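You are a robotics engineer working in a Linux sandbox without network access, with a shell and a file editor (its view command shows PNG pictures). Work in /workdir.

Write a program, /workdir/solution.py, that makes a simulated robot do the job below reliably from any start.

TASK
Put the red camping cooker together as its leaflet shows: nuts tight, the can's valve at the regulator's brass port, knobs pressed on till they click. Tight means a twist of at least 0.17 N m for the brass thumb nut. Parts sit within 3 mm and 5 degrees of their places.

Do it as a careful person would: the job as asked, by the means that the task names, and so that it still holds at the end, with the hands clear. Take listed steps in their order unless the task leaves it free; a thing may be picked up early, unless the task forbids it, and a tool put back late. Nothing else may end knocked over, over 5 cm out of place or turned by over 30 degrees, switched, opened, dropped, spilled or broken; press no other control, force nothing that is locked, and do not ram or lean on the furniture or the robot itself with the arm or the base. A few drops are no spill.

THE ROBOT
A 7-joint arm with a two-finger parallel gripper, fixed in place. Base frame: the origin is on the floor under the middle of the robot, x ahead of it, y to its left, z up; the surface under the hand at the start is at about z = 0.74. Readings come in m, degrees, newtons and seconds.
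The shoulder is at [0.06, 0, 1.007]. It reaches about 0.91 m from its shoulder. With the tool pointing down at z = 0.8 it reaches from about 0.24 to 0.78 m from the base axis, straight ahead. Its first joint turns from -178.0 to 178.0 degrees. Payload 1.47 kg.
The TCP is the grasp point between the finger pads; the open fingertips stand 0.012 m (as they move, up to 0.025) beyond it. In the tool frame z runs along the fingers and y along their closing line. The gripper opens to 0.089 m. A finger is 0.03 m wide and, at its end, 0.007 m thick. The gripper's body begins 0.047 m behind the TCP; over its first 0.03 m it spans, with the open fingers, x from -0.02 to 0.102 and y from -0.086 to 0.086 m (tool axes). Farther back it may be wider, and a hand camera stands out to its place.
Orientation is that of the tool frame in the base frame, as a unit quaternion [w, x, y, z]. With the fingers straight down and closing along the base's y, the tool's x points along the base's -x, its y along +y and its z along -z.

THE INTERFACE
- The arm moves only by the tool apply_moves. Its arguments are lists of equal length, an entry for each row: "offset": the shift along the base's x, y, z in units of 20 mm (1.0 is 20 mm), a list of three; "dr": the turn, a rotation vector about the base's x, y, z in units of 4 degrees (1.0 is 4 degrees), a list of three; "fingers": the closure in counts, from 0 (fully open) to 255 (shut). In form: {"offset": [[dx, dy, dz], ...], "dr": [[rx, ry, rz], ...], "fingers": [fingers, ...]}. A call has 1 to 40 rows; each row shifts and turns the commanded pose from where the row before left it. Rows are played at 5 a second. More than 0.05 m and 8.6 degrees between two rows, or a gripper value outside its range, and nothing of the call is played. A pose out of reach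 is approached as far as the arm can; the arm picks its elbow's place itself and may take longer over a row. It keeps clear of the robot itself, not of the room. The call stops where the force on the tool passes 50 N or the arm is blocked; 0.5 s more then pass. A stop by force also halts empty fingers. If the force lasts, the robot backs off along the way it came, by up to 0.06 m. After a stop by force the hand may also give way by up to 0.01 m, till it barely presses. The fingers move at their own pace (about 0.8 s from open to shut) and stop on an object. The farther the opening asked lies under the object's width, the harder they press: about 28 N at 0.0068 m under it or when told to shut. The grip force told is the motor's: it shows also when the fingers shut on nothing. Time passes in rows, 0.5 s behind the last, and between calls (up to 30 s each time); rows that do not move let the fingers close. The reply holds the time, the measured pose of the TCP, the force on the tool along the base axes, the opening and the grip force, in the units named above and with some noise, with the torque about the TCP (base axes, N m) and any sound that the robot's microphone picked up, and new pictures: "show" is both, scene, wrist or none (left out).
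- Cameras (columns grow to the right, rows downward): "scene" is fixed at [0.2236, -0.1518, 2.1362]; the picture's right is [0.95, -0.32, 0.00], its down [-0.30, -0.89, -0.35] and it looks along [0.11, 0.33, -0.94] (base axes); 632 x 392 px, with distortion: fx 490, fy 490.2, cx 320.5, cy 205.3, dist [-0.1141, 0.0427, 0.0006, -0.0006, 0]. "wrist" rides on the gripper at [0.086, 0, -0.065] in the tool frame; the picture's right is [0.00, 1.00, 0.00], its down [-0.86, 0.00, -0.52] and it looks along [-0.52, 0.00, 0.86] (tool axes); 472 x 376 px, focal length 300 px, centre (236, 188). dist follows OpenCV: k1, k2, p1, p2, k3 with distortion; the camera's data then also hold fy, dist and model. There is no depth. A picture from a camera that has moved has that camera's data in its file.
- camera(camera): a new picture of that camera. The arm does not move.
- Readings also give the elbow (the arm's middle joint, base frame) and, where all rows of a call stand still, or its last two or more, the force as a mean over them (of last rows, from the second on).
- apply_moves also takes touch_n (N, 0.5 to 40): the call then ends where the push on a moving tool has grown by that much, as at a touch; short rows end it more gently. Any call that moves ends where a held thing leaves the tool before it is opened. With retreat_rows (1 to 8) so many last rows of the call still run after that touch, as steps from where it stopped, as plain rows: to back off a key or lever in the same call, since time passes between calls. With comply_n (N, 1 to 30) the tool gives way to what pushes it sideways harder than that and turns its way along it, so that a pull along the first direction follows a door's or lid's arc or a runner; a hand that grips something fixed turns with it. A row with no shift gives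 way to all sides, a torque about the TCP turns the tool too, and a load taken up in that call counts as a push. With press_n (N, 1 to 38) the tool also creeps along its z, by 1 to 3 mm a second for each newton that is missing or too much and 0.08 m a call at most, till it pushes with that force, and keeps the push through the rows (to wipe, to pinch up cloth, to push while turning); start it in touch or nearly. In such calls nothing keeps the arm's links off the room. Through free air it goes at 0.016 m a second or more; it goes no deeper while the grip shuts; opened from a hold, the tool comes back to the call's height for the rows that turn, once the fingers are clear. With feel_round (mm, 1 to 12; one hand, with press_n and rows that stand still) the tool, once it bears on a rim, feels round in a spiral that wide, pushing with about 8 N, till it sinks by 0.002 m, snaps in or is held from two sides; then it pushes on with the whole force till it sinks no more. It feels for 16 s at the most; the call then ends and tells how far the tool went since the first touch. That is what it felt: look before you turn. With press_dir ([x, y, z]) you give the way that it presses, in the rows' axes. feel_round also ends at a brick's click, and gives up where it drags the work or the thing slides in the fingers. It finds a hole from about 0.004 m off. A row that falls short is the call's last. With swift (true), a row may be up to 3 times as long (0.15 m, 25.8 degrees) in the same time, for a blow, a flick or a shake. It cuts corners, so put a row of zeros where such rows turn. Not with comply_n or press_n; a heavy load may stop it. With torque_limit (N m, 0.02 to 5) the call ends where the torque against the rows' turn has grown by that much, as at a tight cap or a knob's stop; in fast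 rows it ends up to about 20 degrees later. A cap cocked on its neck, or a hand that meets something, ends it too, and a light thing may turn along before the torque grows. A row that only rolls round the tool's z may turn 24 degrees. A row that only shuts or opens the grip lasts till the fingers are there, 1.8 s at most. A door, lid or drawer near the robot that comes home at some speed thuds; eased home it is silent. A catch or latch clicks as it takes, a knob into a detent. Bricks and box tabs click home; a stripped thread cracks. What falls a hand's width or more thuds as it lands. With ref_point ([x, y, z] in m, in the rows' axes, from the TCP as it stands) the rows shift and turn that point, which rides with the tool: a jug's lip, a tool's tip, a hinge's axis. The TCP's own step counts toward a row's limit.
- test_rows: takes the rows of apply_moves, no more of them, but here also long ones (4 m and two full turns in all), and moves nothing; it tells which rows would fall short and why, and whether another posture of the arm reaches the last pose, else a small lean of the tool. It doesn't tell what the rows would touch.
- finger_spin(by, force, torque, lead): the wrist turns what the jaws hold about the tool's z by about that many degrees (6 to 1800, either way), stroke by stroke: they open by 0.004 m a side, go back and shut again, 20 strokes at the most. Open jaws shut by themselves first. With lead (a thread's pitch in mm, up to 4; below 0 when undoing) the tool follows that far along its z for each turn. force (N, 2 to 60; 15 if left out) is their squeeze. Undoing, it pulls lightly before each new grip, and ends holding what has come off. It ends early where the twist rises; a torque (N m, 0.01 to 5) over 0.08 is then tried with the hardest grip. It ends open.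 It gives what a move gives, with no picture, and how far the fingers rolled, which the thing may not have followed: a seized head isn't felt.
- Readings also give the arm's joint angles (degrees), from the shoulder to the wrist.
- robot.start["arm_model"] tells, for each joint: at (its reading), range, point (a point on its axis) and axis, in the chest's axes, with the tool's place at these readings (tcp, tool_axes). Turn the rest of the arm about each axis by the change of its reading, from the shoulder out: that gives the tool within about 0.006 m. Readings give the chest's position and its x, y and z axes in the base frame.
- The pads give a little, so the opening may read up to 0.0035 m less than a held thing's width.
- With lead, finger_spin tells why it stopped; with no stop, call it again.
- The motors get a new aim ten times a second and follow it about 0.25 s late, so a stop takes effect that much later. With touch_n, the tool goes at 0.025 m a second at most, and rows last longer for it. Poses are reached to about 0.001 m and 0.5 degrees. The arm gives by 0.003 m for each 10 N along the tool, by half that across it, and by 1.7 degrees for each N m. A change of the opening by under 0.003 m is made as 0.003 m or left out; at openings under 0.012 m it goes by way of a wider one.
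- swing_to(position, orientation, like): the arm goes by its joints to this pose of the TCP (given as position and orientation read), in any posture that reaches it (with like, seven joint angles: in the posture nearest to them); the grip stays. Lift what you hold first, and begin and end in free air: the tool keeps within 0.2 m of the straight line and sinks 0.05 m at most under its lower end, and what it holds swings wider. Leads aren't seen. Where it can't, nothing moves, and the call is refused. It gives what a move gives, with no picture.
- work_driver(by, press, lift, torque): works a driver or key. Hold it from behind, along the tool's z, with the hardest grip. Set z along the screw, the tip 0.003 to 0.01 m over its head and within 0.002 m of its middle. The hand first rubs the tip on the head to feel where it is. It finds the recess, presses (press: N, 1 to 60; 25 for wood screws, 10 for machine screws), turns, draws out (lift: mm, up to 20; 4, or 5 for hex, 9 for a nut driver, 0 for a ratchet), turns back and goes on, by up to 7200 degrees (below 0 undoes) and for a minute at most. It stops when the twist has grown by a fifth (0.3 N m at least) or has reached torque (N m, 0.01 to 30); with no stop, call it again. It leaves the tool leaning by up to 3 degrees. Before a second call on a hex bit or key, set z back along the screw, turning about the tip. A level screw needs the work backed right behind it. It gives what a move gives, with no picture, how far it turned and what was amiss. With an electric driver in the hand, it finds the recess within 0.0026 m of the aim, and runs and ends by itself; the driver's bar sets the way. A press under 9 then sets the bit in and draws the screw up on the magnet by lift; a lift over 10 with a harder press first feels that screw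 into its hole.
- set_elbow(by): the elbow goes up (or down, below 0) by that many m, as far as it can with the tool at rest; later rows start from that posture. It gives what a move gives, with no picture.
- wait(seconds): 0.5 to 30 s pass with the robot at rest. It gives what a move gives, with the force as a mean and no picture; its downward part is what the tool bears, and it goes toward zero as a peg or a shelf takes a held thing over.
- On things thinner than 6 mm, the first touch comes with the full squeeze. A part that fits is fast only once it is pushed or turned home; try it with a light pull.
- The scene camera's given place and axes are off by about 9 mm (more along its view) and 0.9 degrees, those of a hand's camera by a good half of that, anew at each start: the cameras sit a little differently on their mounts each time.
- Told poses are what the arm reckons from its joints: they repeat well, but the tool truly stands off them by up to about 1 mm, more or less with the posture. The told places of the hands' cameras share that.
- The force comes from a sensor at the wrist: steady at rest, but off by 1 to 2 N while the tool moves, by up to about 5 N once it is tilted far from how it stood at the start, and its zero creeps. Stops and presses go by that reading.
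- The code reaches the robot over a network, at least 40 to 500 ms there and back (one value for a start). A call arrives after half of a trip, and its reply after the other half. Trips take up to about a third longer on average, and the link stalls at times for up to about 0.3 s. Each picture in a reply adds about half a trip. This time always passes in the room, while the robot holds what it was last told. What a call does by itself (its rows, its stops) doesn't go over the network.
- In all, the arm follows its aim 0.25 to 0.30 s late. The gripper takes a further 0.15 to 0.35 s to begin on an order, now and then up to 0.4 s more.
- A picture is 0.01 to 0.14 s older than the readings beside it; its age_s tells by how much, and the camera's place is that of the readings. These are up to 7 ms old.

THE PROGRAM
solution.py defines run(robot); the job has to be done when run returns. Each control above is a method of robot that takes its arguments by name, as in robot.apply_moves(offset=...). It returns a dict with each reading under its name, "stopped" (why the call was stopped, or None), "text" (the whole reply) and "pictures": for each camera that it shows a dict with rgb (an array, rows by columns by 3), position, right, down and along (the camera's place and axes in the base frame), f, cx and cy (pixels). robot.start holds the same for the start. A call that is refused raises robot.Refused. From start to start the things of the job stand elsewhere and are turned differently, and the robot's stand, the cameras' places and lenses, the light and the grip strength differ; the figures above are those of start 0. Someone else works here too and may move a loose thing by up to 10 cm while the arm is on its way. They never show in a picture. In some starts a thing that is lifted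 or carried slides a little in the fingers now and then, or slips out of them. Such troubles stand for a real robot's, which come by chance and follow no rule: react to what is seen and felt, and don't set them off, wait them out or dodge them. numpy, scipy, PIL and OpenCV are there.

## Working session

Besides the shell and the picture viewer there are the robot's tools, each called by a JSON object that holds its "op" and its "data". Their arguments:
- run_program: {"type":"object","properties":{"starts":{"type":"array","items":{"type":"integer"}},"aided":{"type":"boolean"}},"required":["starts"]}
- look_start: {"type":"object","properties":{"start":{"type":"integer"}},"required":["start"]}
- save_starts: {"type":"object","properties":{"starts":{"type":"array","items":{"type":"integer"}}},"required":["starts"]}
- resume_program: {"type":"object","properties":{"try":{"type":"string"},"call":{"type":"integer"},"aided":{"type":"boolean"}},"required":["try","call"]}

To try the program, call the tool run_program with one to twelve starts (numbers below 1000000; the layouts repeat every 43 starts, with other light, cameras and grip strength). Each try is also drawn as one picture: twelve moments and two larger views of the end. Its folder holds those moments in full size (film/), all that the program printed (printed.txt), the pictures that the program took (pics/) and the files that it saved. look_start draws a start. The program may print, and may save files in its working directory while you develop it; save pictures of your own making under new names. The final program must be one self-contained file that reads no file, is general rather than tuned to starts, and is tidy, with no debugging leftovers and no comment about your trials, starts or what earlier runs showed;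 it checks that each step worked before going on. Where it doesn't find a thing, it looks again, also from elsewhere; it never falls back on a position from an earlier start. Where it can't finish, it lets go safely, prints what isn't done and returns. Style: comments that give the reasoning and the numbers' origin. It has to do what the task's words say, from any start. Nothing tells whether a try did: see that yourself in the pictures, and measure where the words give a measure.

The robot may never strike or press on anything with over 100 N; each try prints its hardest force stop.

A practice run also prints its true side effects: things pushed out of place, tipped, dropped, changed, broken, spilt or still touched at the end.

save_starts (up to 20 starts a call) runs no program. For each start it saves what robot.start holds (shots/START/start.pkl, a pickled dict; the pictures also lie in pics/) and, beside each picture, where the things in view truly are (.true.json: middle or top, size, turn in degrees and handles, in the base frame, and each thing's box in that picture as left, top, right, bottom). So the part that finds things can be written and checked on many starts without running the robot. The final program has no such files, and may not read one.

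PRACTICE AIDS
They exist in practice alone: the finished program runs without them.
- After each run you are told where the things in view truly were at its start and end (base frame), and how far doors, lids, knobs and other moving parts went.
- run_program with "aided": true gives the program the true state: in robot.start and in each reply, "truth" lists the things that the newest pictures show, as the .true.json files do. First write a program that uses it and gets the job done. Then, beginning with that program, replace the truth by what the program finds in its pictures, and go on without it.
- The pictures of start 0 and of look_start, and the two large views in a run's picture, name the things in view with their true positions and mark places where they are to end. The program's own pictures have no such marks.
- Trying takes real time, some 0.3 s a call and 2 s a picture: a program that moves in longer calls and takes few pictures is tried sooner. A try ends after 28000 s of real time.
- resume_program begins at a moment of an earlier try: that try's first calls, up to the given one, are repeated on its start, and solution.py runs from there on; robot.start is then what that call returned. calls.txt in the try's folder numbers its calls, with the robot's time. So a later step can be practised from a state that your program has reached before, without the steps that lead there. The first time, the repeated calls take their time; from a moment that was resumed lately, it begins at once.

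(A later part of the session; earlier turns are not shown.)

```bash
cd /workdir && ls && cat build.sh && wc -l dev/*.py solution.py
```

```text
build.sh
dev
pics
runs
shots
solution.py
start0
tools
v
#!/bin/bash
# ./build.sh: dev build with notes;  ./build.sh final: without them;  other args: extra dev files
cd /workdir
if [ "$1" = final ]; then cat dev/p?_*.py | grep -vE '^\s*note\(' > solution.py; else cat dev/p?_*.py dev/x_dev.py "$@" > solution.py; fi
    12 dev/e1.py
    35 dev/e2.py
    36 dev/e3.py
    23 dev/kin.py
    52 dev/lib0.py
    14 dev/p0_head.py
    62 dev/p1_geom.py
   126 dev/p2_shape.py
   290 dev/p3_parts.py
   236 dev/p4_vision.py
   154 dev/p5_arm.py
   290 dev/p6_room.py
   186 dev/p7_search.py
   312 dev/p8_job.py
   298 dev/p9_work.py
    59 dev/x_a1.py
    14 dev/x_a2.py
    17 dev/x_a3.py
     8 dev/x_a4.py
    11 dev/x_a5.py
     4 dev/x_a6.py
     8 dev/x_a7.py
     8 dev/x_a8.py
    50 dev/x_dev.py
    23 dev/x_drop.py
    22 dev/x_drop2.py
    52 dev/x_drop3.py
  2018 solution.py
  4420 total
```

```bash
cd /workdir && cat dev/p0_head.py dev/p1_geom.py dev/p2_shape.py
```

```text
"""Assemble the red camping cooker in the order of its leaflet.

Lengths are in mm and angles in degrees; metres appear only where the robot is spoken to.
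Poses are 4x4 matrices.  The dimensions of the things were measured on calibrated close-up
pictures; where the things stand is found anew from the cameras each time.
"""
import itertools
from dataclasses import dataclass, field
from functools import cache, cached_property, partial

import cv2
import numpy as np
from scipy.spatial import cKDTree
from scipy.spatial.transform import Rotation


# ---------------------------------------------------------------- geometry

inverse = np.linalg.inv


def turn(axis, degrees):
    """4x4 rotation about 'x', 'y' or 'z'."""
    c, s = np.cos(np.radians(degrees)), np.sin(np.radians(degrees))
    i, j = {"x": (1, 2), "y": (2, 0), "z": (0, 1)}[axis]
    m = np.eye(4)
    m[i, i], m[i, j], m[j, i], m[j, j] = c, -s, s, c
    return m


def shift(x, y=None, z=None):
    m = np.eye(4)
    m[:3, 3] = x if y is None else (x, y, z)
    return m


def upright(x, y, z, yaw=0.0):
    return shift(x, y, z) @ turn("z", yaw)


def screw(six):
    """Pose from a shift (mm) and a rotation vector (degrees)."""
    m = shift(six[:3])
    m[:3, :3] = cv2.Rodrigues(np.radians(np.asarray(six[3:], float)))[0]
    return m


def unscrew(pose):
    return np.r_[pose[:3, 3], Rotation.from_matrix(pose[:3, :3]).as_rotvec(degrees=True)]


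def carry(pose, points):
    return np.asarray(points, float) @ pose[:3, :3].T + pose[:3, 3]


def wrap(degrees, period=360.0):
    return (degrees + period / 2) % period - period / 2


def heading(vector):
    return float(np.degrees(np.arctan2(vector[1], vector[0])))


def lean_of(pose):
    """Angle between the pose's z axis and the vertical, whichever way up."""
    return float(np.degrees(np.arccos(min(1.0, abs(pose[2, 2])))))


def raised(pose, by):
    return shift(0, 0, by) @ pose


def span(reach, step):
    """Values from -reach to reach, step apart, with 0 among them."""
    n = int(reach / step)
    return np.arange(-n, n + 1) * float(step)


class Shape:
    """A thing in its own frame: solids that hide, and edges that pictures show."""

    def __init__(self, spacing=2.0):
        self.spacing = spacing
        self.solids = []        # (frame, low corner, high corner, radius or None, +1 or -1 for a hole)
        self.barrels = []       # (frame, radius, z0, z1): their outline depends on the eye
        self.points = np.zeros((0, 3))
        self.tangents = np.zeros((0, 3))

    def add(self, points, tangents, frame):
        self.points = np.vstack([self.points, carry(frame, points)])
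        self.tangents = np.vstack([self.tangents, tangents @ frame[:3, :3].T])

    def line(self, a, b, frame=np.eye(4)):
        a, b = np.array(a, float), np.array(b, float)
        length = np.linalg.norm(b - a)
        n = max(1, round(length / self.spacing))
        self.add(a + np.outer((np.arange(n) + 0.5) / n, b - a), np.tile((b - a) / length, (n, 1)), frame)

    def loop(self, corners, frame=np.eye(4)):
        for a, b in zip(corners, corners[1:] + corners[:1]):
            self.line(a, b, frame)

    def rectangle(self, x0, x1, y0, y1, z, frame=np.eye(4)):
        self.loop([(x0, y0, z), (x1, y0, z), (x1, y1, z), (x0, y1, z)], frame)

    def circle(self, r, z, frame=np.eye(4)):
        a = np.linspace(0, 2 * np.pi, max(12, round(2 * np.pi * r / self.spacing)), endpoint=False)
        self.add(np.c_[r * np.cos(a), r * np.sin(a), 0 * a + z], np.c_[-np.sin(a), np.cos(a), 0 * a], frame)

    def block(self, x0, x1, y0, y1, z0, z1, frame=np.eye(4), sign=1, edges="top foot side"):
        self.solids.append((frame, np.array([x0, y0, z0], float), np.array([x1, y1, z1], float), None, sign))
        for name, z in (("foot", z0), ("top", z1)):
            if name in edges:
                self.rectangle(x0, x1, y0, y1, z, frame)
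        if "side" in edges:
            for x, y in ((x0, y0), (x1, y0), (x1, y1), (x0, y1)):
                self.line((x, y, z0), (x, y, z1), frame)

    def drum(self, r, z0, z1, frame=np.eye(4), sign=1, edges="top foot side"):
        self.solids.append((frame, np.array([-r, -r, z0], float), np.array([r, r, z1], float), r, sign))
        for name, z in (("foot", z0), ("top", z1)):
            if name in edges:
                self.circle(r, z, frame)
        if "side" in edges:
            self.barrels.append((frame, r, z0, z1))

    def include(self, other, pose, with_edges=True):
        self.solids += [(pose @ frame, *sizes) for frame, *sizes in other.solids]
        if with_edges:
            self.add(other.points, other.tangents, pose)
            self.barrels += [(pose @ frame, *sizes) for frame, *sizes in other.barrels]

    def hides(self, points, eye):
        """Which of the points have more than a graze of material between them and the eye."""
        material = np.zeros(len(points))
        for frame, low, high, r, sign in self.solids:
            back = inverse(frame)
            p = carry(back, points)
            d = carry(back, eye) - p
            length = np.linalg.norm(d, axis=1)
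            d = d / length[:, None] + 1e-9
            a, b = (low - p) / d, (high - p) / d
            enter = np.maximum(np.minimum(a, b).max(1), 0)
            leave = np.minimum(np.maximum(a, b).min(1), length)
            if r is not None:
                dd, pd = (d[:, :2] ** 2).sum(1), (p[:, :2] * d[:, :2]).sum(1)
                root = np.sqrt(np.maximum(pd ** 2 - dd * ((p[:, :2] ** 2).sum(1) - r * r), 0))
                enter, leave = np.maximum(enter, (-pd - root) / dd), np.minimum(leave, (-pd + root) / dd)
            material += sign * np.maximum(leave - enter, 0)
        return material > 0.5

    def distance(self, points):
        """How far, up to 30 mm, the nearest of the points lies outside the solids; below 0 inside."""
        points, least = points[((points > self.box[0] - 30) & (points < self.box[1] + 30)).all(1)], 30.0
        for frame, low, high, r, sign in self.solids:
            if sign > 0:
                p = carry(inverse(frame), points)
                gaps = np.maximum(low - p, p - high).max(1)
                least = (gaps if r is None else np.maximum(gaps, np.hypot(p[:, 0], p[:, 1]) - r)).min(initial=least)
        return least

    def edges(self, eye):
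        """Points and tangents of the edges and outlines that an eye at this place sees."""
        outline = Shape(self.spacing)
        for frame, r, z0, z1 in self.barrels:
            e = carry(inverse(frame), eye)
            if np.hypot(e[0], e[1]) > 1.2 * r:
                for side in (-1, 1):
                    a = np.arctan2(e[1], e[0]) + side * np.arccos(r / np.hypot(e[0], e[1]))
                    outline.line((r * np.cos(a), r * np.sin(a), z0), (r * np.cos(a), r * np.sin(a), z1), frame)
        points = np.vstack([self.points, outline.points])
        tangents = np.vstack([self.tangents, outline.tangents])
        seen = ~self.hides(points, eye)
        return points[seen], tangents[seen]

    @cached_property
    def radius(self):
        return float(np.hypot(self.points[:, 0], self.points[:, 1]).max())

    @cached_property
    def box(self):
        return np.array([self.skin.min(0), self.skin.max(0)])

    @cached_property
    def skin(self):
        """Points all over the surface, 5 mm apart, to keep the hand away from."""
        faces = [self.points]
        for frame, low, high, r, sign in self.solids:
            axes = [np.linspace(a, b, int((b - a) / 5) + 2) for a, b in zip(low, high)]
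            p = np.stack(np.meshgrid(*axes, indexing="ij"), -1).reshape(-1, 3)
            p = p[((p == low) | (p == high)).any(1)]
            if r is not None:
                p[:, :2] *= np.minimum(1, r / (np.hypot(p[:, 0], p[:, 1]) + 1e-9))[:, None]
            if sign > 0:
                faces.append(carry(frame, p))
        points = np.vstack(faces)
        for frame, low, high, r, sign in self.solids:
            if sign < 0:
                p = carry(inverse(frame), points)
                hollow = ((p > low + (0.1, 0.1, -0.1)) & (p < high - (0.1, 0.1, -0.1))).all(1)
                points = points[~(hollow & (r is None or np.hypot(p[:, 0], p[:, 1]) < r - 0.1))]
        return points
```

```bash
cd /workdir && cat dev/p3_parts.py
```

```text
# ---------------------------------------------------------------- the things
# Each frame lies in the middle of the thing's underside, z up.  The cooker's x runs to the
# right and its y to the rear as seen from the knobs.

TABLE = 740.0                           # as the task states it
TABLE_X, TABLE_Y = 450.0, 350.0         # half its width and depth
DECK = 76.0                             # top of the cooker's body
JET = (-45.0, 17.0)
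STUD_TOP, STUD_X = 89.0, 73.0           # the studs stand either side of the jet
STEM_TOP, STEM_Y = 86.0, -96.0
STEM_X = {"orange spark button": -100.0, "blue lock knob": 20.0, "black gas knob": 100.0}
BAY_X, BAY_Y, BAY_FLOOR = 99.5, 20.5, 9.0
POCKET_Y, POCKET_FLOOR = -51.0, 12.0
PLATE = 3.0                             # thickness of the drip plate
SOCKET_R, SOCKET_TOP = 80.0, 17.0
DIAGONALS = (45, 135, 225, 315)
PORT_Y, PORT_Z = 17.0, 34.0             # the face of the regulator's brass port
CAN_R, CAN_HALF = 25.35, 68.5
ALONG_Y = turn("x", -90)                # lays a drum's axis along y
PAGE = shift(0, 0, 9) @ turn("x", 60)   # the leaflet's face, which leans back


def cooker_shape():
    s = Shape(3.0)
    s.block(-145, 145, -118, 118, 4, DECK, edges="top")
    s.block(-101, 11, -39, 73, BAY_FLOOR, DECK, sign=-1, edges="top")
    # The bay's outer walls are so thin that their inner edges would be confused with the outer.
    s.block(57, 142, -74, 115, BAY_FLOOR, DECK, sign=-1, edges="")
    s.line((57, -74, DECK), (57, 115, DECK))
    s.line((57, -74, DECK), (142, -74, DECK))
    s.spacing = 1.5
    s.drum(18, BAY_FLOOR, 30, shift(*JET, 0), edges="top")
    s.drum(7.8, 30, 48, shift(*JET, 0), edges="side")
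    for x in (-STUD_X, STUD_X):
        s.drum(2.9, DECK, STUD_TOP, shift(JET[0] + x, JET[1], 0), edges="side")
    for x in STEM_X.values():
        s.drum(2.9, DECK, STEM_TOP, shift(x, STEM_Y, 0), edges="side")
    for x, y in itertools.product((-27.5, 27.5), (15, 80)):     # the tips of the can's cradles
        s.block(-3.5, 3.5, -5, 5, BAY_FLOOR, 34.5, shift(BAY_X + x, y, 0), edges="top")
    return s


def burner_shape():
    s = Shape()
    s.drum(16, 0, 41.5, edges="foot side")
    s.drum(27, 41.5, 54.3)
    s.drum(20.5, 47.3, 54.3, sign=-1, edges="foot")
    s.circle(21.6, 54.3)
    s.drum(8.3, 0, 47.3, sign=-1)
    return s


def stud_holes_shape():
    s = Shape(1.0)
    for x in (-STUD_X, STUD_X):
        s.drum(4.1, 0, PLATE, shift(x, 0, 0), sign=-1, edges="top")
    return s


def plate_shape():
    s = Shape(2.5)
    s.block(-88, 88, -88, 88, 0, PLATE, edges="top")
    s.drum(42, PLATE, 15.2, edges="top foot")
    s.drum(39, 0, 15.2, sign=-1, edges="top")
    s.include(stud_holes_shape(), np.eye(4))
    for angle in DIAGONALS:
        s.block(SOCKET_R - 16.5, SOCKET_R + 16.5, -6.4, 6.4, PLATE, SOCKET_TOP, turn("z", angle))
    return s


def nut_shape():
    s = Shape(1.2)
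    s.drum(7.6, 0, 9.3, edges="foot side")
    s.drum(12.2, 9.3, 22)
    s.drum(3, 0, 22, sign=-1)
    return s


def flame_ring_shape():
    s = Shape()
    s.drum(19.5, 0, 7.2, edges="foot side")
    s.drum(26, 7.2, 19.2)
    s.drum(12, 0, 19.2, sign=-1, edges="foot")
    s.circle(13, 19.2)
    return s


def burner_top_shape():
    s = Shape()
    s.drum(11.5, 0, 7, edges="foot side")
    s.drum(28, 7, 15)
    s.drum(10, 15, 16.7, edges="")                              # its dome
    return s


def guard_shape():
    s = Shape(3.0)
    s.drum(46, 0, 28)
    s.drum(43, 0, 28, sign=-1)
    return s


def pan_arm_shape():
    """The frame is under the foot; the nose points along -x."""
    s = Shape(1.2)
    s.block(-12, 12, -2, 2, 0, 40, edges="")
    s.block(-43, 8, -2, 2, 37, 44, edges="")
    s.block(-27, -12, -2, 2, 33.5, 37, edges="")
    profile = [(-12, 0), (12, 0), (12, 40), (8, 44), (-43, 44), (-43, 37), (-12, 30)]
    for y in (-2, 2):
        s.loop([(x, y, z) for x, z in profile])
    for x, z in profile[:-1]:
        s.line((x, -2, z), (x, 2, z))
    return s


def regulator_shape():
    s = Shape(1.5)
    s.block(-18, 18, -13, 13, 0, 54)
    s.drum(11, 13, PORT_Y, shift(0, 0, PORT_Z) @ ALONG_Y, edges="top side")
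    s.loop([(-9, -8, 54), (9, -8, 54), (0, 9.5, 54)])           # the arrow points to the port
    return s


def can_shape():
    """The can lies along y with its valve at -y, as it does in the cooker."""
    s = Shape(2.5)
    axis = shift(0, 0, CAN_R) @ ALONG_Y
    s.drum(CAN_R, -42.5, 63.4, axis)
    for y in (-19, 53):                                         # borders of the label
        s.circle(CAN_R, y, axis)
    s.drum(14, -62.5, -42.5, axis, edges="foot")
    s.drum(3.5, -CAN_HALF, -62.5, axis, edges="")
    return s


def cover_shape():
    s = Shape(3.0)
    s.block(-41, 41, -93, 93, 0, 8, edges="")                   # the lip that enters the bay
    s.block(-45, 45, -97, 97, 8, 10.2, edges="top")
    s.spacing = 1.5
    s.block(-6, 6, -29, 29, 10.2, 26)
    return s


def knob_shape(r, height):
    s = Shape(1.2)
    s.drum(r, 0, height - 2)                                    # the top 2 mm are bevelled
    s.drum(r - 2, height - 2, height, edges="")
    return s


def leaflet_shape():
    """An A3 board, ruled into three rows; the frame is under the middle of its foot."""
    s = Shape(6.0)
    s.block(-210, 210, 0, 297, -4, 0, PAGE, edges="top")
    for y in (7, 93, 180, 266):
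        s.line((-200, y, 0), (200, y, 0), PAGE)
    return s


def table_shape():
    """The frame's x runs to the right and its y away from the robot."""
    s = Shape(12.0)
    s.rectangle(-TABLE_X, TABLE_X, -TABLE_Y, TABLE_Y, 0)
    return s


def board_shape(half_x, y0, y1, height, sockets=()):
    s = Shape(3.0)
    s.block(-half_x, half_x, y0, y1, 0, height, edges="top")
    for socket in sockets:
        s.block(-16, 16, -6.4, 6.4, 0, 13, socket, edges="")
    return s


ROUND = [turn("z", a) for a in range(0, 360, 15)]
HALF_TURN = [np.eye(4), turn("z", 180)]
ROLLED = [shift(0, 0, CAN_R) @ turn("y", a) @ shift(0, 0, -CAN_R) for a in span(36, 6)]


@dataclass(frozen=True)
class Hold:
    width: float                # the opening while the thing is held
    tips: tuple                 # the point between the fingertips
    jaws: tuple = (0,)          # headings of the tool's x at which the jaws fit it
    lying: float = 0.0          # the lean of the thing in which those headings count


@dataclass(eq=False)
class Kind:
    name: str
    shape: Shape
    colour: str = "any"
    holds: list = field(default_factory=list)                   # the best first
    alike: list = field(default_factory=lambda: [np.eye(4)])    # turns that leave it the same
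    entry: float = 0.0          # how far it slides into its place
    proud: float = 2.5          # if it stops this near its place, it is in and may be let go
    stand: float = 0.0          # height of its underside over the table while it waits
    falls: list = field(default_factory=list)                   # turns in which it can lie after a fall
    pinches: list = field(default_factory=list)                 # holds for then, by the middle of the contact

    @property
    def middle(self):
        return (self.shape.points.min(0) + self.shape.points.max(0)) / 2

    def ground(self, pose):
        return carry(pose, self.shape.skin)[:, 2].min()

    def lying(self, fall):
        """Its pose when it lies so turned, with its middle over the origin."""
        return shift(*-carry(fall, self.middle)[:2], -self.ground(fall)) @ fall

    def rests(self, fallen):
        """Its poses over the origin as it waits, and also as it may lie if it has fallen."""
        return [shift(0, 0, z) for z in {0, self.stand}] + [self.lying(fall) for fall in self.falls if fallen]

    def resting(self, pose):
        """The way of standing or lying that is nearest to this pose."""
        return max([np.eye(4), *map(self.lying, self.falls)], key=lambda rest: rest[2, :3] @ pose[2, :3])

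    def is_round(self, pose):
        return self.alike is ROUND and lean_of(pose) < 30


def round_part(name, shape, colour, width, tips, pinch, entry, proud=2.5, leans=(90,)):
    """A round part; leans are those at which it lies.  Rolled against something, only its ends are free."""
    height = shape.box[1, 2]
    ends = [Hold(height, (0, 0, height / 2), (90, 270), lean) for lean in leans]
    return Kind(name, shape, colour, [Hold(width, (0, 0, tips))], ROUND, entry, proud,
                falls=[turn("y", lean) for lean in (*leans, 180)], pinches=[Hold(width, (0, 0, pinch), (0, 180))] + ends)


COOKER = Kind("red camping cooker", cooker_shape(), "red")
# On its side the burner lies on the rims of its foot and its flange; so may a nut.
BURNER = round_part("burner body", burner_shape(), "grey", 54, 36, 48, 20, 5, (75,))
DRIP_PLATE = Kind("steel drip plate", plate_shape(), "grey", [Hold(84, (0, 0, 4.5), tuple(range(0, 180, 15)))],
                  HALF_TURN, 13, 4)
NUT = round_part("brass thumb nut", nut_shape(), "brass", 24.4, 8, 15, 10, 7.5, (90, 64))
FLAME_RING = round_part("brass flame ring", flame_ring_shape(), "brass", 52, 8.5, 13, 7)
BURNER_TOP = round_part("black burner top", burner_top_shape(), "black", 56, 4, 11, 7)
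# The guard is wider than the jaws open, so it is taken by its wall; the flat inner finger
# bridges the wall's curve by 2.7 mm.
GUARD = Kind("wind guard ring", guard_shape(), "grey", [Hold(5.7, (0, 43.1, 17), (0, 180))], ROUND, 12, 5)
# A pan arm falls flat or onto its nose.  Flat, it is pinched across its foot, between socket and nose.
PAN_ARM = Kind("black pan arm", pan_arm_shape(), "black", [Hold(4, (-5, 0, 22), (0, 180))], entry=14, proud=9, stand=12,
               falls=[turn("x", 90), turn("x", -90), turn("y", -50)],
               pinches=[Hold(4, (-2, 0, 30), (0, 180)), Hold(24, (0, 0, 25), (90, 270))])
# Fallen onto its port, the regulator lies level or with its foot on the table.
REGULATOR = Kind("gas regulator", regulator_shape(), "grey",
                 [Hold(36, (0, 0, 34), (90, 270)), Hold(30, (0, 2, 25), (0, 180))], entry=6,
                 falls=[turn("x", 90), turn("x", -90), turn("x", -80), turn("y", 90), turn("y", -90)],
                 pinches=[Hold(36, (0, 0, 32), (90, 270)), Hold(30, (0, 2, 32), (0, 180))])
CAN = Kind("slim butane can", can_shape(), "orange",
           [Hold(2 * CAN_R, (0, y, CAN_R - 4), (90, 270)) for y in (16, 28)], ROLLED, 12, 5, stand=6)
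COVER = Kind("red bay cover", cover_shape(), "red", [Hold(13.5, (0, 0, 12.5), (90, 270))], HALF_TURN, 8)
ORANGE = round_part("orange spark button", knob_shape(11, 17), "orange", 22, 5, 11, 10, 5)
BLUE = round_part("blue lock knob", knob_shape(13.2, 24), "blue", 26.4, 6, 14, 10, 5)
BLACK = round_part("black gas knob", knob_shape(16.7, 20), "black", 33.4, 6, 11, 10, 5)
KNOBS = (ORANGE, BLUE, BLACK)
LEAFLET = Kind("leaflet", leaflet_shape())
TABLE_TOP = Kind("table", table_shape())
SLOTS = [shift(15.5, y, PAN_ARM.stand) for y in (-63, -21, 21, 63)]     # the pan arms in their holder
RACK = Kind("pan arm holder", board_shape(35.5, -85, 85, PAN_ARM.stand, SLOTS), "wood")
CAN_REST = Kind("can rest", board_shape(35, -48, 64, 14), "wood")

# The leaflet's steps: what goes where, in the frame of the thing that takes it.  As it is drawn there,
# the can's valve ends 3 mm before the regulator's port and at its height.
STEPS = [(BURNER, COOKER, shift(*JET, 30)),
         (DRIP_PLATE, COOKER, shift(*JET, DECK)),
         *[(NUT, COOKER, shift(JET[0] + x, JET[1], DECK + PLATE)) for x in (-STUD_X, STUD_X)],
         (FLAME_RING, COOKER, shift(*JET, 77.3)),
         (BURNER_TOP, COOKER, shift(*JET, 89.5)),
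         (GUARD, DRIP_PLATE, shift(0, 0, PLATE)),
         *[(PAN_ARM, DRIP_PLATE, turn("z", a) @ shift(SOCKET_R, 0, PLATE)) for a in DIAGONALS],
         (REGULATOR, COOKER, shift(BAY_X, POCKET_Y, POCKET_FLOOR)),
         (CAN, COOKER, shift(BAY_X, POCKET_Y + PORT_Y + 3 + CAN_HALF, POCKET_FLOOR + PORT_Z - CAN_R)),
         (COVER, COOKER, shift(BAY_X, BAY_Y, DECK - 8)),
         *[(knob, COOKER, shift(STEM_X[knob.name], STEM_Y, DECK)) for knob in KNOBS]]


@dataclass(eq=False)
class Thing:
    kind: Kind
    pose: np.ndarray
    mounted: bool = False
    lost: bool = False          # it is no longer known to be at its pose
    tried: list = field(default_factory=list)       # poses of the hand on it so far; a retry prefers others
```

```bash
cd /workdir && cat dev/p4_vision.py dev/p5_arm.py
```

```text
# ---------------------------------------------------------------- seeing

# Middle and half width of the hue, least and most saturation, and most value of each colour.
COLOURS = {"red": (0, 14, 0.5, 1, 9), "orange": (22, 11, 0.55, 1, 9), "brass": (45, 15, 0.35, 1, 9),
           "wood": (36, 14, 0.2, 0.8, 9), "blue": (220, 25, 0.4, 1, 9), "black": (0, 180, 0, 0.6, 0.4),
           "grey": (0, 180, 0, 0.3, 9), "any": (0, 180, 0, 9, 9)}


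def sample(image, uv):
    uv = uv.astype(np.float32)
    return cv2.remap(image, uv[..., 0], uv[..., 1], cv2.INTER_LINEAR)


def edge_field(image, floor=None):
    """Per pixel (cos, sin) of twice the edge normal's angle: length 1 on an edge, 0 off it.

    Doubling the angle makes light-on-dark and dark-on-light the same, which matters because
    the metal parts are now darker, now brighter than the table.  Also gives the floor, the
    squared contrast that counts as half an edge.
    """
    gx, gy = cv2.Sobel(image, -1, 1, 0, scale=1 / 8), cv2.Sobel(image, -1, 0, 1, scale=1 / 8)
    xx, yy, xy = (gx * gx).sum(2), (gy * gy).sum(2), (gx * gy).sum(2)
    floor = floor or 12.0 + 6.0 * float(np.median(xx + yy))     # well above the picture's grain
    return np.dstack([xx - yy, 2 * xy]) / (xx + yy + floor)[..., None], floor


def camera_pose(picture):
    pose = shift(1000 * np.array(picture["position"]))
    axes = np.array([picture["right"], picture["down"], picture["along"]]).T
    pose[:3, :3] = Rotation.from_matrix(axes).as_matrix()
    return pose


class View:
    """A pinhole picture, the pose of its camera, and the fingers that stand in it."""

    def __init__(self, picture, pose, tool=None, gap=None):
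        rgb = picture["rgb"]
        self.f, self.centre = picture["f"], np.array([picture["cx"], picture["cy"]])
        if "dist" in picture:
            lens = np.array([[self.f, 0, picture["cx"]], [0, picture["fy"], picture["cy"]], [0, 0, 1]])
            plain = lens.copy()
            plain[1, 1] = self.f
            rgb = cv2.undistort(rgb, lens, np.asarray(picture["dist"], float), None, plain)
        self.image = cv2.GaussianBlur(rgb.astype(np.float32), (0, 0), 0.7)
        self.field, self.floor = edge_field(self.image)
        self.pose, self.tool, self.gap = pose, tool, gap

    @cached_property
    def hsv(self):
        """Hue, saturation and value, balanced so that the brightest pale surface is white."""
        pixels = self.image[::4, ::4].reshape(-1, 3)
        darkest = pixels.min(1)
        low, high = np.percentile(darkest, (75, 95))
        white = np.median(pixels[(darkest >= low) & (darkest <= high)], axis=0)
        return cv2.cvtColor(self.image / white, cv2.COLOR_RGB2HSV)

    def painted(self, colour):
        hue, saturation, value = self.hsv.transpose(2, 0, 1)
        middle, width, least, most, brightest = COLOURS[colour]
        return ((np.abs(wrap(hue - middle)) <= width) & (saturation >= least) & (saturation <= most)
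                & (value <= brightest))

    def on_level(self, uv, z):
        """Where the rays of these pixels meet the height z."""
        rays = np.c_[(uv - self.centre) / self.f, np.ones(len(uv))] @ self.pose[:3, :3].T
        return self.pose[:3, 3] + rays * (z - self.pose[2, 3]) / np.minimum(rays[:, 2:], -1e-3)

    def project(self, points):
        p = carry(inverse(self.pose), points)
        return self.centre + self.f * p[..., :2] / np.maximum(p[..., 2:], 1.0)

    def shows(self, points, blockers=()):
        """Which points lie in the picture, hidden neither by the fingers nor by the blockers."""
        uv = self.project(points)
        seen = ((uv > 3) & (uv < np.array(self.image.shape[1::-1]) - 4)).all(1)
        fingers = [] if self.tool is None else [(finger_shape(round(self.gap)), self.tool)]
        for shape, pose in list(blockers) + fingers:
            back = inverse(pose)
            seen[seen] = ~shape.hides(carry(back, points[seen]), carry(back, self.pose[:3, 3]))
        return seen

    def edges(self, shape, pose, blockers=()):
        """The shape's edges that this view should show, in the shape's frame."""
        points, tangents = shape.edges(carry(inverse(pose), self.pose[:3, 3]))
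        seen = self.shows(carry(pose, points), blockers)
        return points[seen], tangents[seen]

    def normals(self, points, tangents):
        """Pixels of edge points (base frame) and the edges' unit normals in the picture."""
        uv = self.project(points)
        along = self.project(points + 0.2 * tangents) - uv
        along /= np.linalg.norm(along, axis=-1, keepdims=True) + 1e-9
        return uv, along[..., ::-1] * (-1, 1)

    def match(self, points, tangents, pose, reach):
        """Look up to reach pixels to either side of each edge point for the picture's own edge.

        Gives its offset, its weight, the point in camera axes, and how the predicted offset
        grows as that point moves.
        """
        world = carry(pose, points)
        uv, normal = self.normals(world, tangents @ pose[:3, :3].T)
        steps = span(reach + 1, 0.5)
        profile = sample(self.image, uv[:, None] + normal[:, None] * steps[:, None])
        slope = np.linalg.norm(profile[:, 2:] - profile[:, :-2], axis=2)
        before, peak, after, steps = slope[:, :-2], slope[:, 1:-1], slope[:, 2:], steps[2:-2]
        merit = np.sqrt(peak) * ((peak >= before) & (peak > after)) * np.exp(-(steps / reach) ** 2)
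        best = np.arange(len(uv)), merit.argmax(1)
        bend = np.minimum(before[best] - 2 * peak[best] + after[best], -1e-6)
        offset = steps[best[1]] + np.clip(0.25 * (before[best] - after[best]) / bend, -0.25, 0.25)
        weight = (merit[best] > 0) * peak[best] ** 2 / (peak[best] ** 2 + 60)
        p = carry(inverse(self.pose), world)
        gain = np.c_[normal, -(normal * p[:, :2]).sum(1) / p[:, 2]] * self.f / p[:, 2:]
        return offset, weight, p, gain


def sweep(views, shape, poses, blockers=()):
    """Mean agreement (-1 to 1) of the pictures' edges with the shape at each of the poses.

    The poses lie close together, so the edges in sight are those of the middle one.
    """
    poses = np.asarray(poses)
    total, count = np.zeros(len(poses)), 8      # so that a few edges that agree by chance count little
    for view in views:
        points, tangents = view.edges(shape, poses[len(poses) // 2], blockers)
        skip = len(points) // 250 + 1
        points, tangents = points[::skip], tangents[::skip]
        if len(points) == 0:
            continue
        for start in range(0, len(poses), 1000):
            some = poses[start:start + 1000]
            turns = some[:, :3, :3].transpose(0, 2, 1)
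            uv, n = view.normals(points @ turns + some[:, None, :3, 3], tangents @ turns)
            seen = sample(view.field, uv)
            agree = seen[..., 0] * (n[..., 0] ** 2 - n[..., 1] ** 2) + seen[..., 1] * 2 * n[..., 0] * n[..., 1]
            total[start:start + 1000] += agree.sum(1)
        count += len(points)
    return total / count


def best_of(views, shape, poses, blockers=()):
    """The middle one of the poses, unless another agrees clearly better with the views."""
    scores = sweep(views, shape, poses, blockers)
    scores[len(poses) // 2] += 0.1
    return poses[scores.argmax()]


def nearby(pose, reach, step, yaws=(0,)):
    """Poses on a level grid round the given one, which comes in the middle of the list."""
    return np.array([shift(x, y, 0) @ shift(pose[:3, 3]) @ turn("z", a) @ shift(-pose[:3, 3]) @ pose
                     for a in yaws for x in span(reach, step) for y in span(reach, step)])


def twist_rows(points, gain):
    """Rows of a Jacobian for a small shift (mm) and turn (degrees) of the points' frame."""
    return np.c_[gain, np.radians(np.cross(points, gain))]


def fit(views, shape, pose, spread, blockers=(), frame=None, reaches=(3, 2, 1.5, 1.5)):
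    """Move the pose until the shape's edges lie on those in the views (robust Gauss-Newton).

    spread is how far it may be off in each of the six freedoms of frame, which by default has
    the base's axes and lies at the thing.  Also gives the share of its edges that were found.
    """
    frame = shift(pose[:3, 3]) if frame is None else frame
    stiffness = np.diag(1 / np.maximum(spread, 1e-4) ** 2)
    edges = [(view, *view.edges(shape, pose, blockers)) for view in views]
    edges = [e for e in edges if len(e[1])]
    change, fitted, found = np.zeros(6), pose, [0.0]
    for reach in reaches if edges else ():
        normal, pull, found = stiffness.copy(), -stiffness @ change, []
        for view, points, tangents in edges:
            offset, weight, _, gain = view.match(points, tangents, fitted, reach)
            found.extend((weight > 0.25) & (np.abs(offset) < 0.9))
            weight = weight / (1 + (3 * offset / reach) ** 2)
            rows = twist_rows(carry(inverse(frame) @ fitted, points), gain @ view.pose[:3, :3].T @ frame[:3, :3])
            normal += rows.T @ (rows * weight[:, None])
            pull += rows.T @ (weight * offset)
        change = change + np.linalg.solve(normal, pull)
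        fitted = frame @ screw(change) @ inverse(frame) @ pose
    return fitted, float(np.mean(found))


def level(xy, yaw=0.0, z=0.0):
    """The spread of a thing that stands flat."""
    return np.array([xy, xy, z, 0, 0, yaw])


def sharpen(views, kind, pose, reach, blockers=()):
    """From a pose within reach mm to the fitted one; also gives how well the edges agree there."""
    spins = not kind.is_round(pose)
    while reach > 1:
        step = max(1.0, reach / 4)
        poses = nearby(pose, reach, step, np.degrees(span(reach, step) / kind.shape.radius) if spins else (0,))
        pose, reach = poses[sweep(views, kind.shape, poses, blockers).argmax()], step
    pose, _ = fit(views, kind.shape, pose, level(2, 2 * spins), blockers)
    return pose, float(sweep(views, kind.shape, [pose], blockers)[0])


def calibrate(views, mount, pose):
    """Fit the hand camera's mount and the cooker's pose together to views from several sides.

    Turning the hand turns the mount's error with it while the cooker stays, which tells the two
    apart.  The first rounds go by where each view alone sees the cooker, up to 25 mm off; the
    others by the edges themselves.  Also gives the share of the edges that were found.
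    """
    sighted = []
    for view in views:
        poses = nearby(pose, 26, 2, (-1.5, 0, 1.5))
        own = poses[sweep([view], COOKER.shape, poses).argmax()]
        own, _ = fit([view], COOKER.shape, own, np.array([3, 3, 8, 1, 1, 1]), reaches=(8, 6, 5, 4, 3, 2, 1.5))
        sighted.append(inverse(view.pose) @ own)
    # The spreads are the stated error of the mount, and those of a cooker flat on the table.
    stiffness = np.diag(1 / np.array([6, 6, 6, 0.7, 0.7, 0.7, 20, 20, 3, 1e-4, 1e-4, 5]) ** 2)
    change, start = np.zeros(12), (mount, pose)
    for stage, reach in enumerate((40, 15, 6, 4, 3, 2, 1.5, 1.5)):
        normal, pull, found = stiffness.copy(), -stiffness @ change, []
        for view, own in zip(views, sighted):
            points, tangents = view.edges(COOKER.shape, pose)
            if len(points):
                offset, weight, p, gain = view.match(points, tangents, pose, reach)
                if stage < 3:
                    offset, weight = (gain * (carry(own, points) - p)).sum(1), np.ones(len(p))
                found.extend((weight > 0.25) & (np.abs(offset) < 0.9))
                weight = weight / (1 + (3 * offset / reach) ** 2)
                rows = np.c_[-twist_rows(p, gain), twist_rows(points, gain @ view.pose[:3, :3].T @ pose[:3, :3])]
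                normal += rows.T @ (rows * weight[:, None])
                pull += rows.T @ (weight * offset)
        change += np.linalg.solve(normal, pull)
        mount, pose = start[0] @ screw(change[:6]), start[1] @ screw(change[6:])
        for view in views:
            view.pose = view.tool @ mount
    return mount, pose, float(np.mean(found))


# ---------------------------------------------------------------- the hand and the arm

OPEN = 88.8
DOWN = turn("x", 180)
MOUNT = shift(86, 0, -65) @ turn("y", -31.11) @ turn("z", 90)    # the hand camera as it is stated
# Narrower than the joints' ranges: with its elbow stretched to under 50 degrees the arm is so
# near its reach that it misses poses by centimetres, and behind it stands its own mast.
LOWEST = np.array([-170, -32, -170, 50, -165, -85, -168])
HIGHEST = np.array([170, 110, 170, 175, 165, 165, 168])


class Trouble(Exception):
    """A step did not work out."""


class NoWay(Trouble):
    """A pose is out of reach or the way to it is blocked."""


class Stuck(Trouble):
    """A step did not work out, and doing it again would not help."""


def tip_depth(gap):
    """How far the fingertips stand beyond the TCP: they swing on links 55 mm long."""
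    return float(np.sqrt(55 ** 2 - (gap / 2 - 8.9) ** 2) - 30)


@cache
def hand_boxes(gap):
    """Boxes (low corner, high corner) round the hand, in the tool frame."""
    g, t = gap / 2, tip_depth(gap)
    finger = [((-16, g, t - 45), (16, g + 6.5, t)),             # pad
              ((-14, g, t - 45), (14, g + 12, t - 16)),         # rib
              ((-17, g, t - 62), (17, g + 24, t - 39)),         # knuckle
              ((-20, g, -90), (20, g + 42, t - 58))]            # links
    other = [((x0, -y1, z0), (x1, -y0, z1)) for (x0, y0, z0), (x1, y1, z1) in finger]
    body = [((-20, -g, -80), (20, g, -47)), ((-54, -62, -150), (54, 62, -78)),
            ((66, -22, -90), (104, 22, -47)), ((30, -12, -150), (90, 12, -80))]
    return np.array(finger + other + body, float)


@cache
def finger_shape(gap):
    """The fingers as they hide things from the hand camera, with a rim of 1 mm for their blur."""
    s = Shape()
    for (x0, y0, z0), (x1, y1, z1) in hand_boxes(gap)[[0, 1, 2, 4, 5, 6]]:
        s.block(x0 - 1, x1 + 1, y0 - 0.5, y1 + 0.5, z0, z1 + 1, edges="")
    return s


class Arm:
    """The robot's controls in mm and 4x4 poses, and its kinematics."""

    def __init__(self, robot):
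        self.robot = robot
        model, chest = robot.start["arm_model"], np.array(robot.start["chest position"])
        self.rest = np.array(model["at"])
        self.pivots = 1000 * (np.array(model["point"]) + chest)
        self.axes = np.array(model["axis"]) / np.linalg.norm(model["axis"], axis=1, keepdims=True)
        self.rest_tool = shift(1000 * (np.array(model["tcp"]) + chest))
        self.rest_tool[:3, :3] = Rotation.from_matrix(np.array(model["tool_axes"]).T).as_matrix()
        self.mount = MOUNT
        self.opening = OPEN
        self.clicked = False
        self.read(robot.start)

    def forward(self, joints):
        """Tool poses, joint pivots and joint axes for rows of joint angles."""
        turns = self.axes * np.radians(joints - self.rest)[..., None]
        turns = Rotation.from_rotvec(turns.reshape(-1, 3)).as_matrix().reshape(-1, 7, 3, 3)
        link = np.tile(np.eye(4), (len(joints), 1, 1))
        step, pivots, axes = link.copy(), [], []
        for i in range(7):
            pivots.append(link[:, :3, :3] @ self.pivots[i] + link[:, :3, 3])
            axes.append(link[:, :3, :3] @ self.axes[i])
            step[:, :3, :3], step[:, :3, 3] = turns[:, i], self.pivots[i] - turns[:, i] @ self.pivots[i]
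            link = link @ step
        return link @ self.rest_tool, np.stack(pivots, 1), np.stack(axes, 1)

    def solve(self, poses, swivel=0.0):
        """Elbow-up joint angles for tool poses, with the third joint held at swivel.

        Also gives the degrees left to the nearest joint limit, below 0 where out of reach.
        """
        poses, free = np.asarray(poses), [0, 1, 3, 4, 5, 6]
        wrist = poses[:, :3, 3] - 250 * poses[:, :3, 2] - self.pivots[0]
        joints = np.tile([0, 10, swivel, 100, 0, 80, 0.0], (len(poses), 1))
        joints[:, 0] = np.degrees(np.arctan2(wrist[:, 1], wrist[:, 0])) - 0.8 * swivel
        joints[:, 6] = joints[:, 0] - np.degrees(np.arctan2(poses[:, 0, 1], -poses[:, 1, 1]))
        for _ in range(16):
            tool, pivots, axes = self.forward(joints)
            twist = Rotation.from_matrix(poses[:, :3, :3] @ tool[:, :3, :3].transpose(0, 2, 1)).as_rotvec()
            error = np.c_[poses[:, :3, 3] - tool[:, :3, 3], 300 * twist]
            rows = np.concatenate([np.cross(axes, tool[:, None, :3, 3] - pivots), 300 * axes], 2)[:, free]
            step = np.degrees(np.linalg.solve(rows @ rows.transpose(0, 2, 1) + 100 * np.eye(6),
                                              rows @ error[..., None])[..., 0])
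            joints[:, free] += step * np.minimum(1, 25 / (np.abs(step).max(1, keepdims=True) + 1e-9))
        joints = wrap(joints)
        margin = np.minimum(joints - LOWEST, HIGHEST - joints).min(1)
        return joints, np.where(np.linalg.norm(error, axis=1) < 0.5, margin, -99.0)

    def read(self, reply):
        self.reply = reply
        self.tool = shift(1000 * np.array(reply["position"]))
        self.tool[:3, :3] = Rotation.from_quat(np.roll(reply["orientation"], -1)).as_matrix()
        self.joints = np.array(reply["joint angles"], float)
        self.gap = 1000 * reply["finger_gap"]
        self.force = np.array(reply.get("mean force", reply["wrist_force"]), float)
        self.clicked |= "snap" in str(reply.get("heard"))
        note("heard", reply.get("heard"))
        return reply["stopped"]

    def move(self, goal=None, step=25.0, still=0, **options):
        """Go straight to the goal in rows of at most step mm; tells why it stopped, if it did."""
        goal = self.tool if goal is None else goal
        way = goal[:3, 3] - self.tool[:3, 3]
        twist = Rotation.from_matrix(goal[:3, :3] @ self.tool[:3, :3].T).as_rotvec(degrees=True)
        n = int(min(40 - still, max(1, np.ceil(np.linalg.norm(way) / step), np.ceil(np.linalg.norm(twist) / 6))))
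        closure = round(float(np.clip(255 * (1 - self.opening / OPEN), 0, 255)))
        return self.read(self.robot.apply_moves(
            offset=[(way / n / 20).tolist()] * n + [[0, 0, 0]] * still,
            dr=[(twist / n / 4).tolist()] * n + [[0, 0, 0]] * still,
            fingers=[closure] * (n + still), **options))

    def swing(self, joints, splits=3):
        """Go by the joints.  A swing that strays or sinks too far for the robot is made in two halves."""
        pose = self.forward(joints[None])[0][0]
        try:
            stopped = self.read(self.robot.swing_to(
                position=(pose[:3, 3] / 1000).tolist(), like=joints.tolist(),
                orientation=np.roll(Rotation.from_matrix(pose[:3, :3]).as_quat(), 1).tolist()))
        except self.robot.Refused as refusal:
            note("refused", splits, self.joints, joints)
            if not splits:
                raise NoWay(f"the arm refused a swing: {refusal}") from refusal
            self.swing((self.joints + joints) / 2, splits - 1)
            self.swing(joints, splits - 1)
        else:
            if stopped:
                raise Trouble(f"a swing was stopped: {stopped}")

    def fingers(self, opening):
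        self.opening = opening
        self.move(still=2)

    def look(self):
        """A view from the hand camera.  Its stated axes are finer than the tool's quaternion."""
        picture = self.robot.camera(camera="wrist")["pictures"]["wrist"]
        tool = self.tool.copy()
        tool[:3, :3] = camera_pose(picture)[:3, :3] @ MOUNT[:3, :3].T
        return View(picture, tool @ self.mount, tool, self.gap)
```

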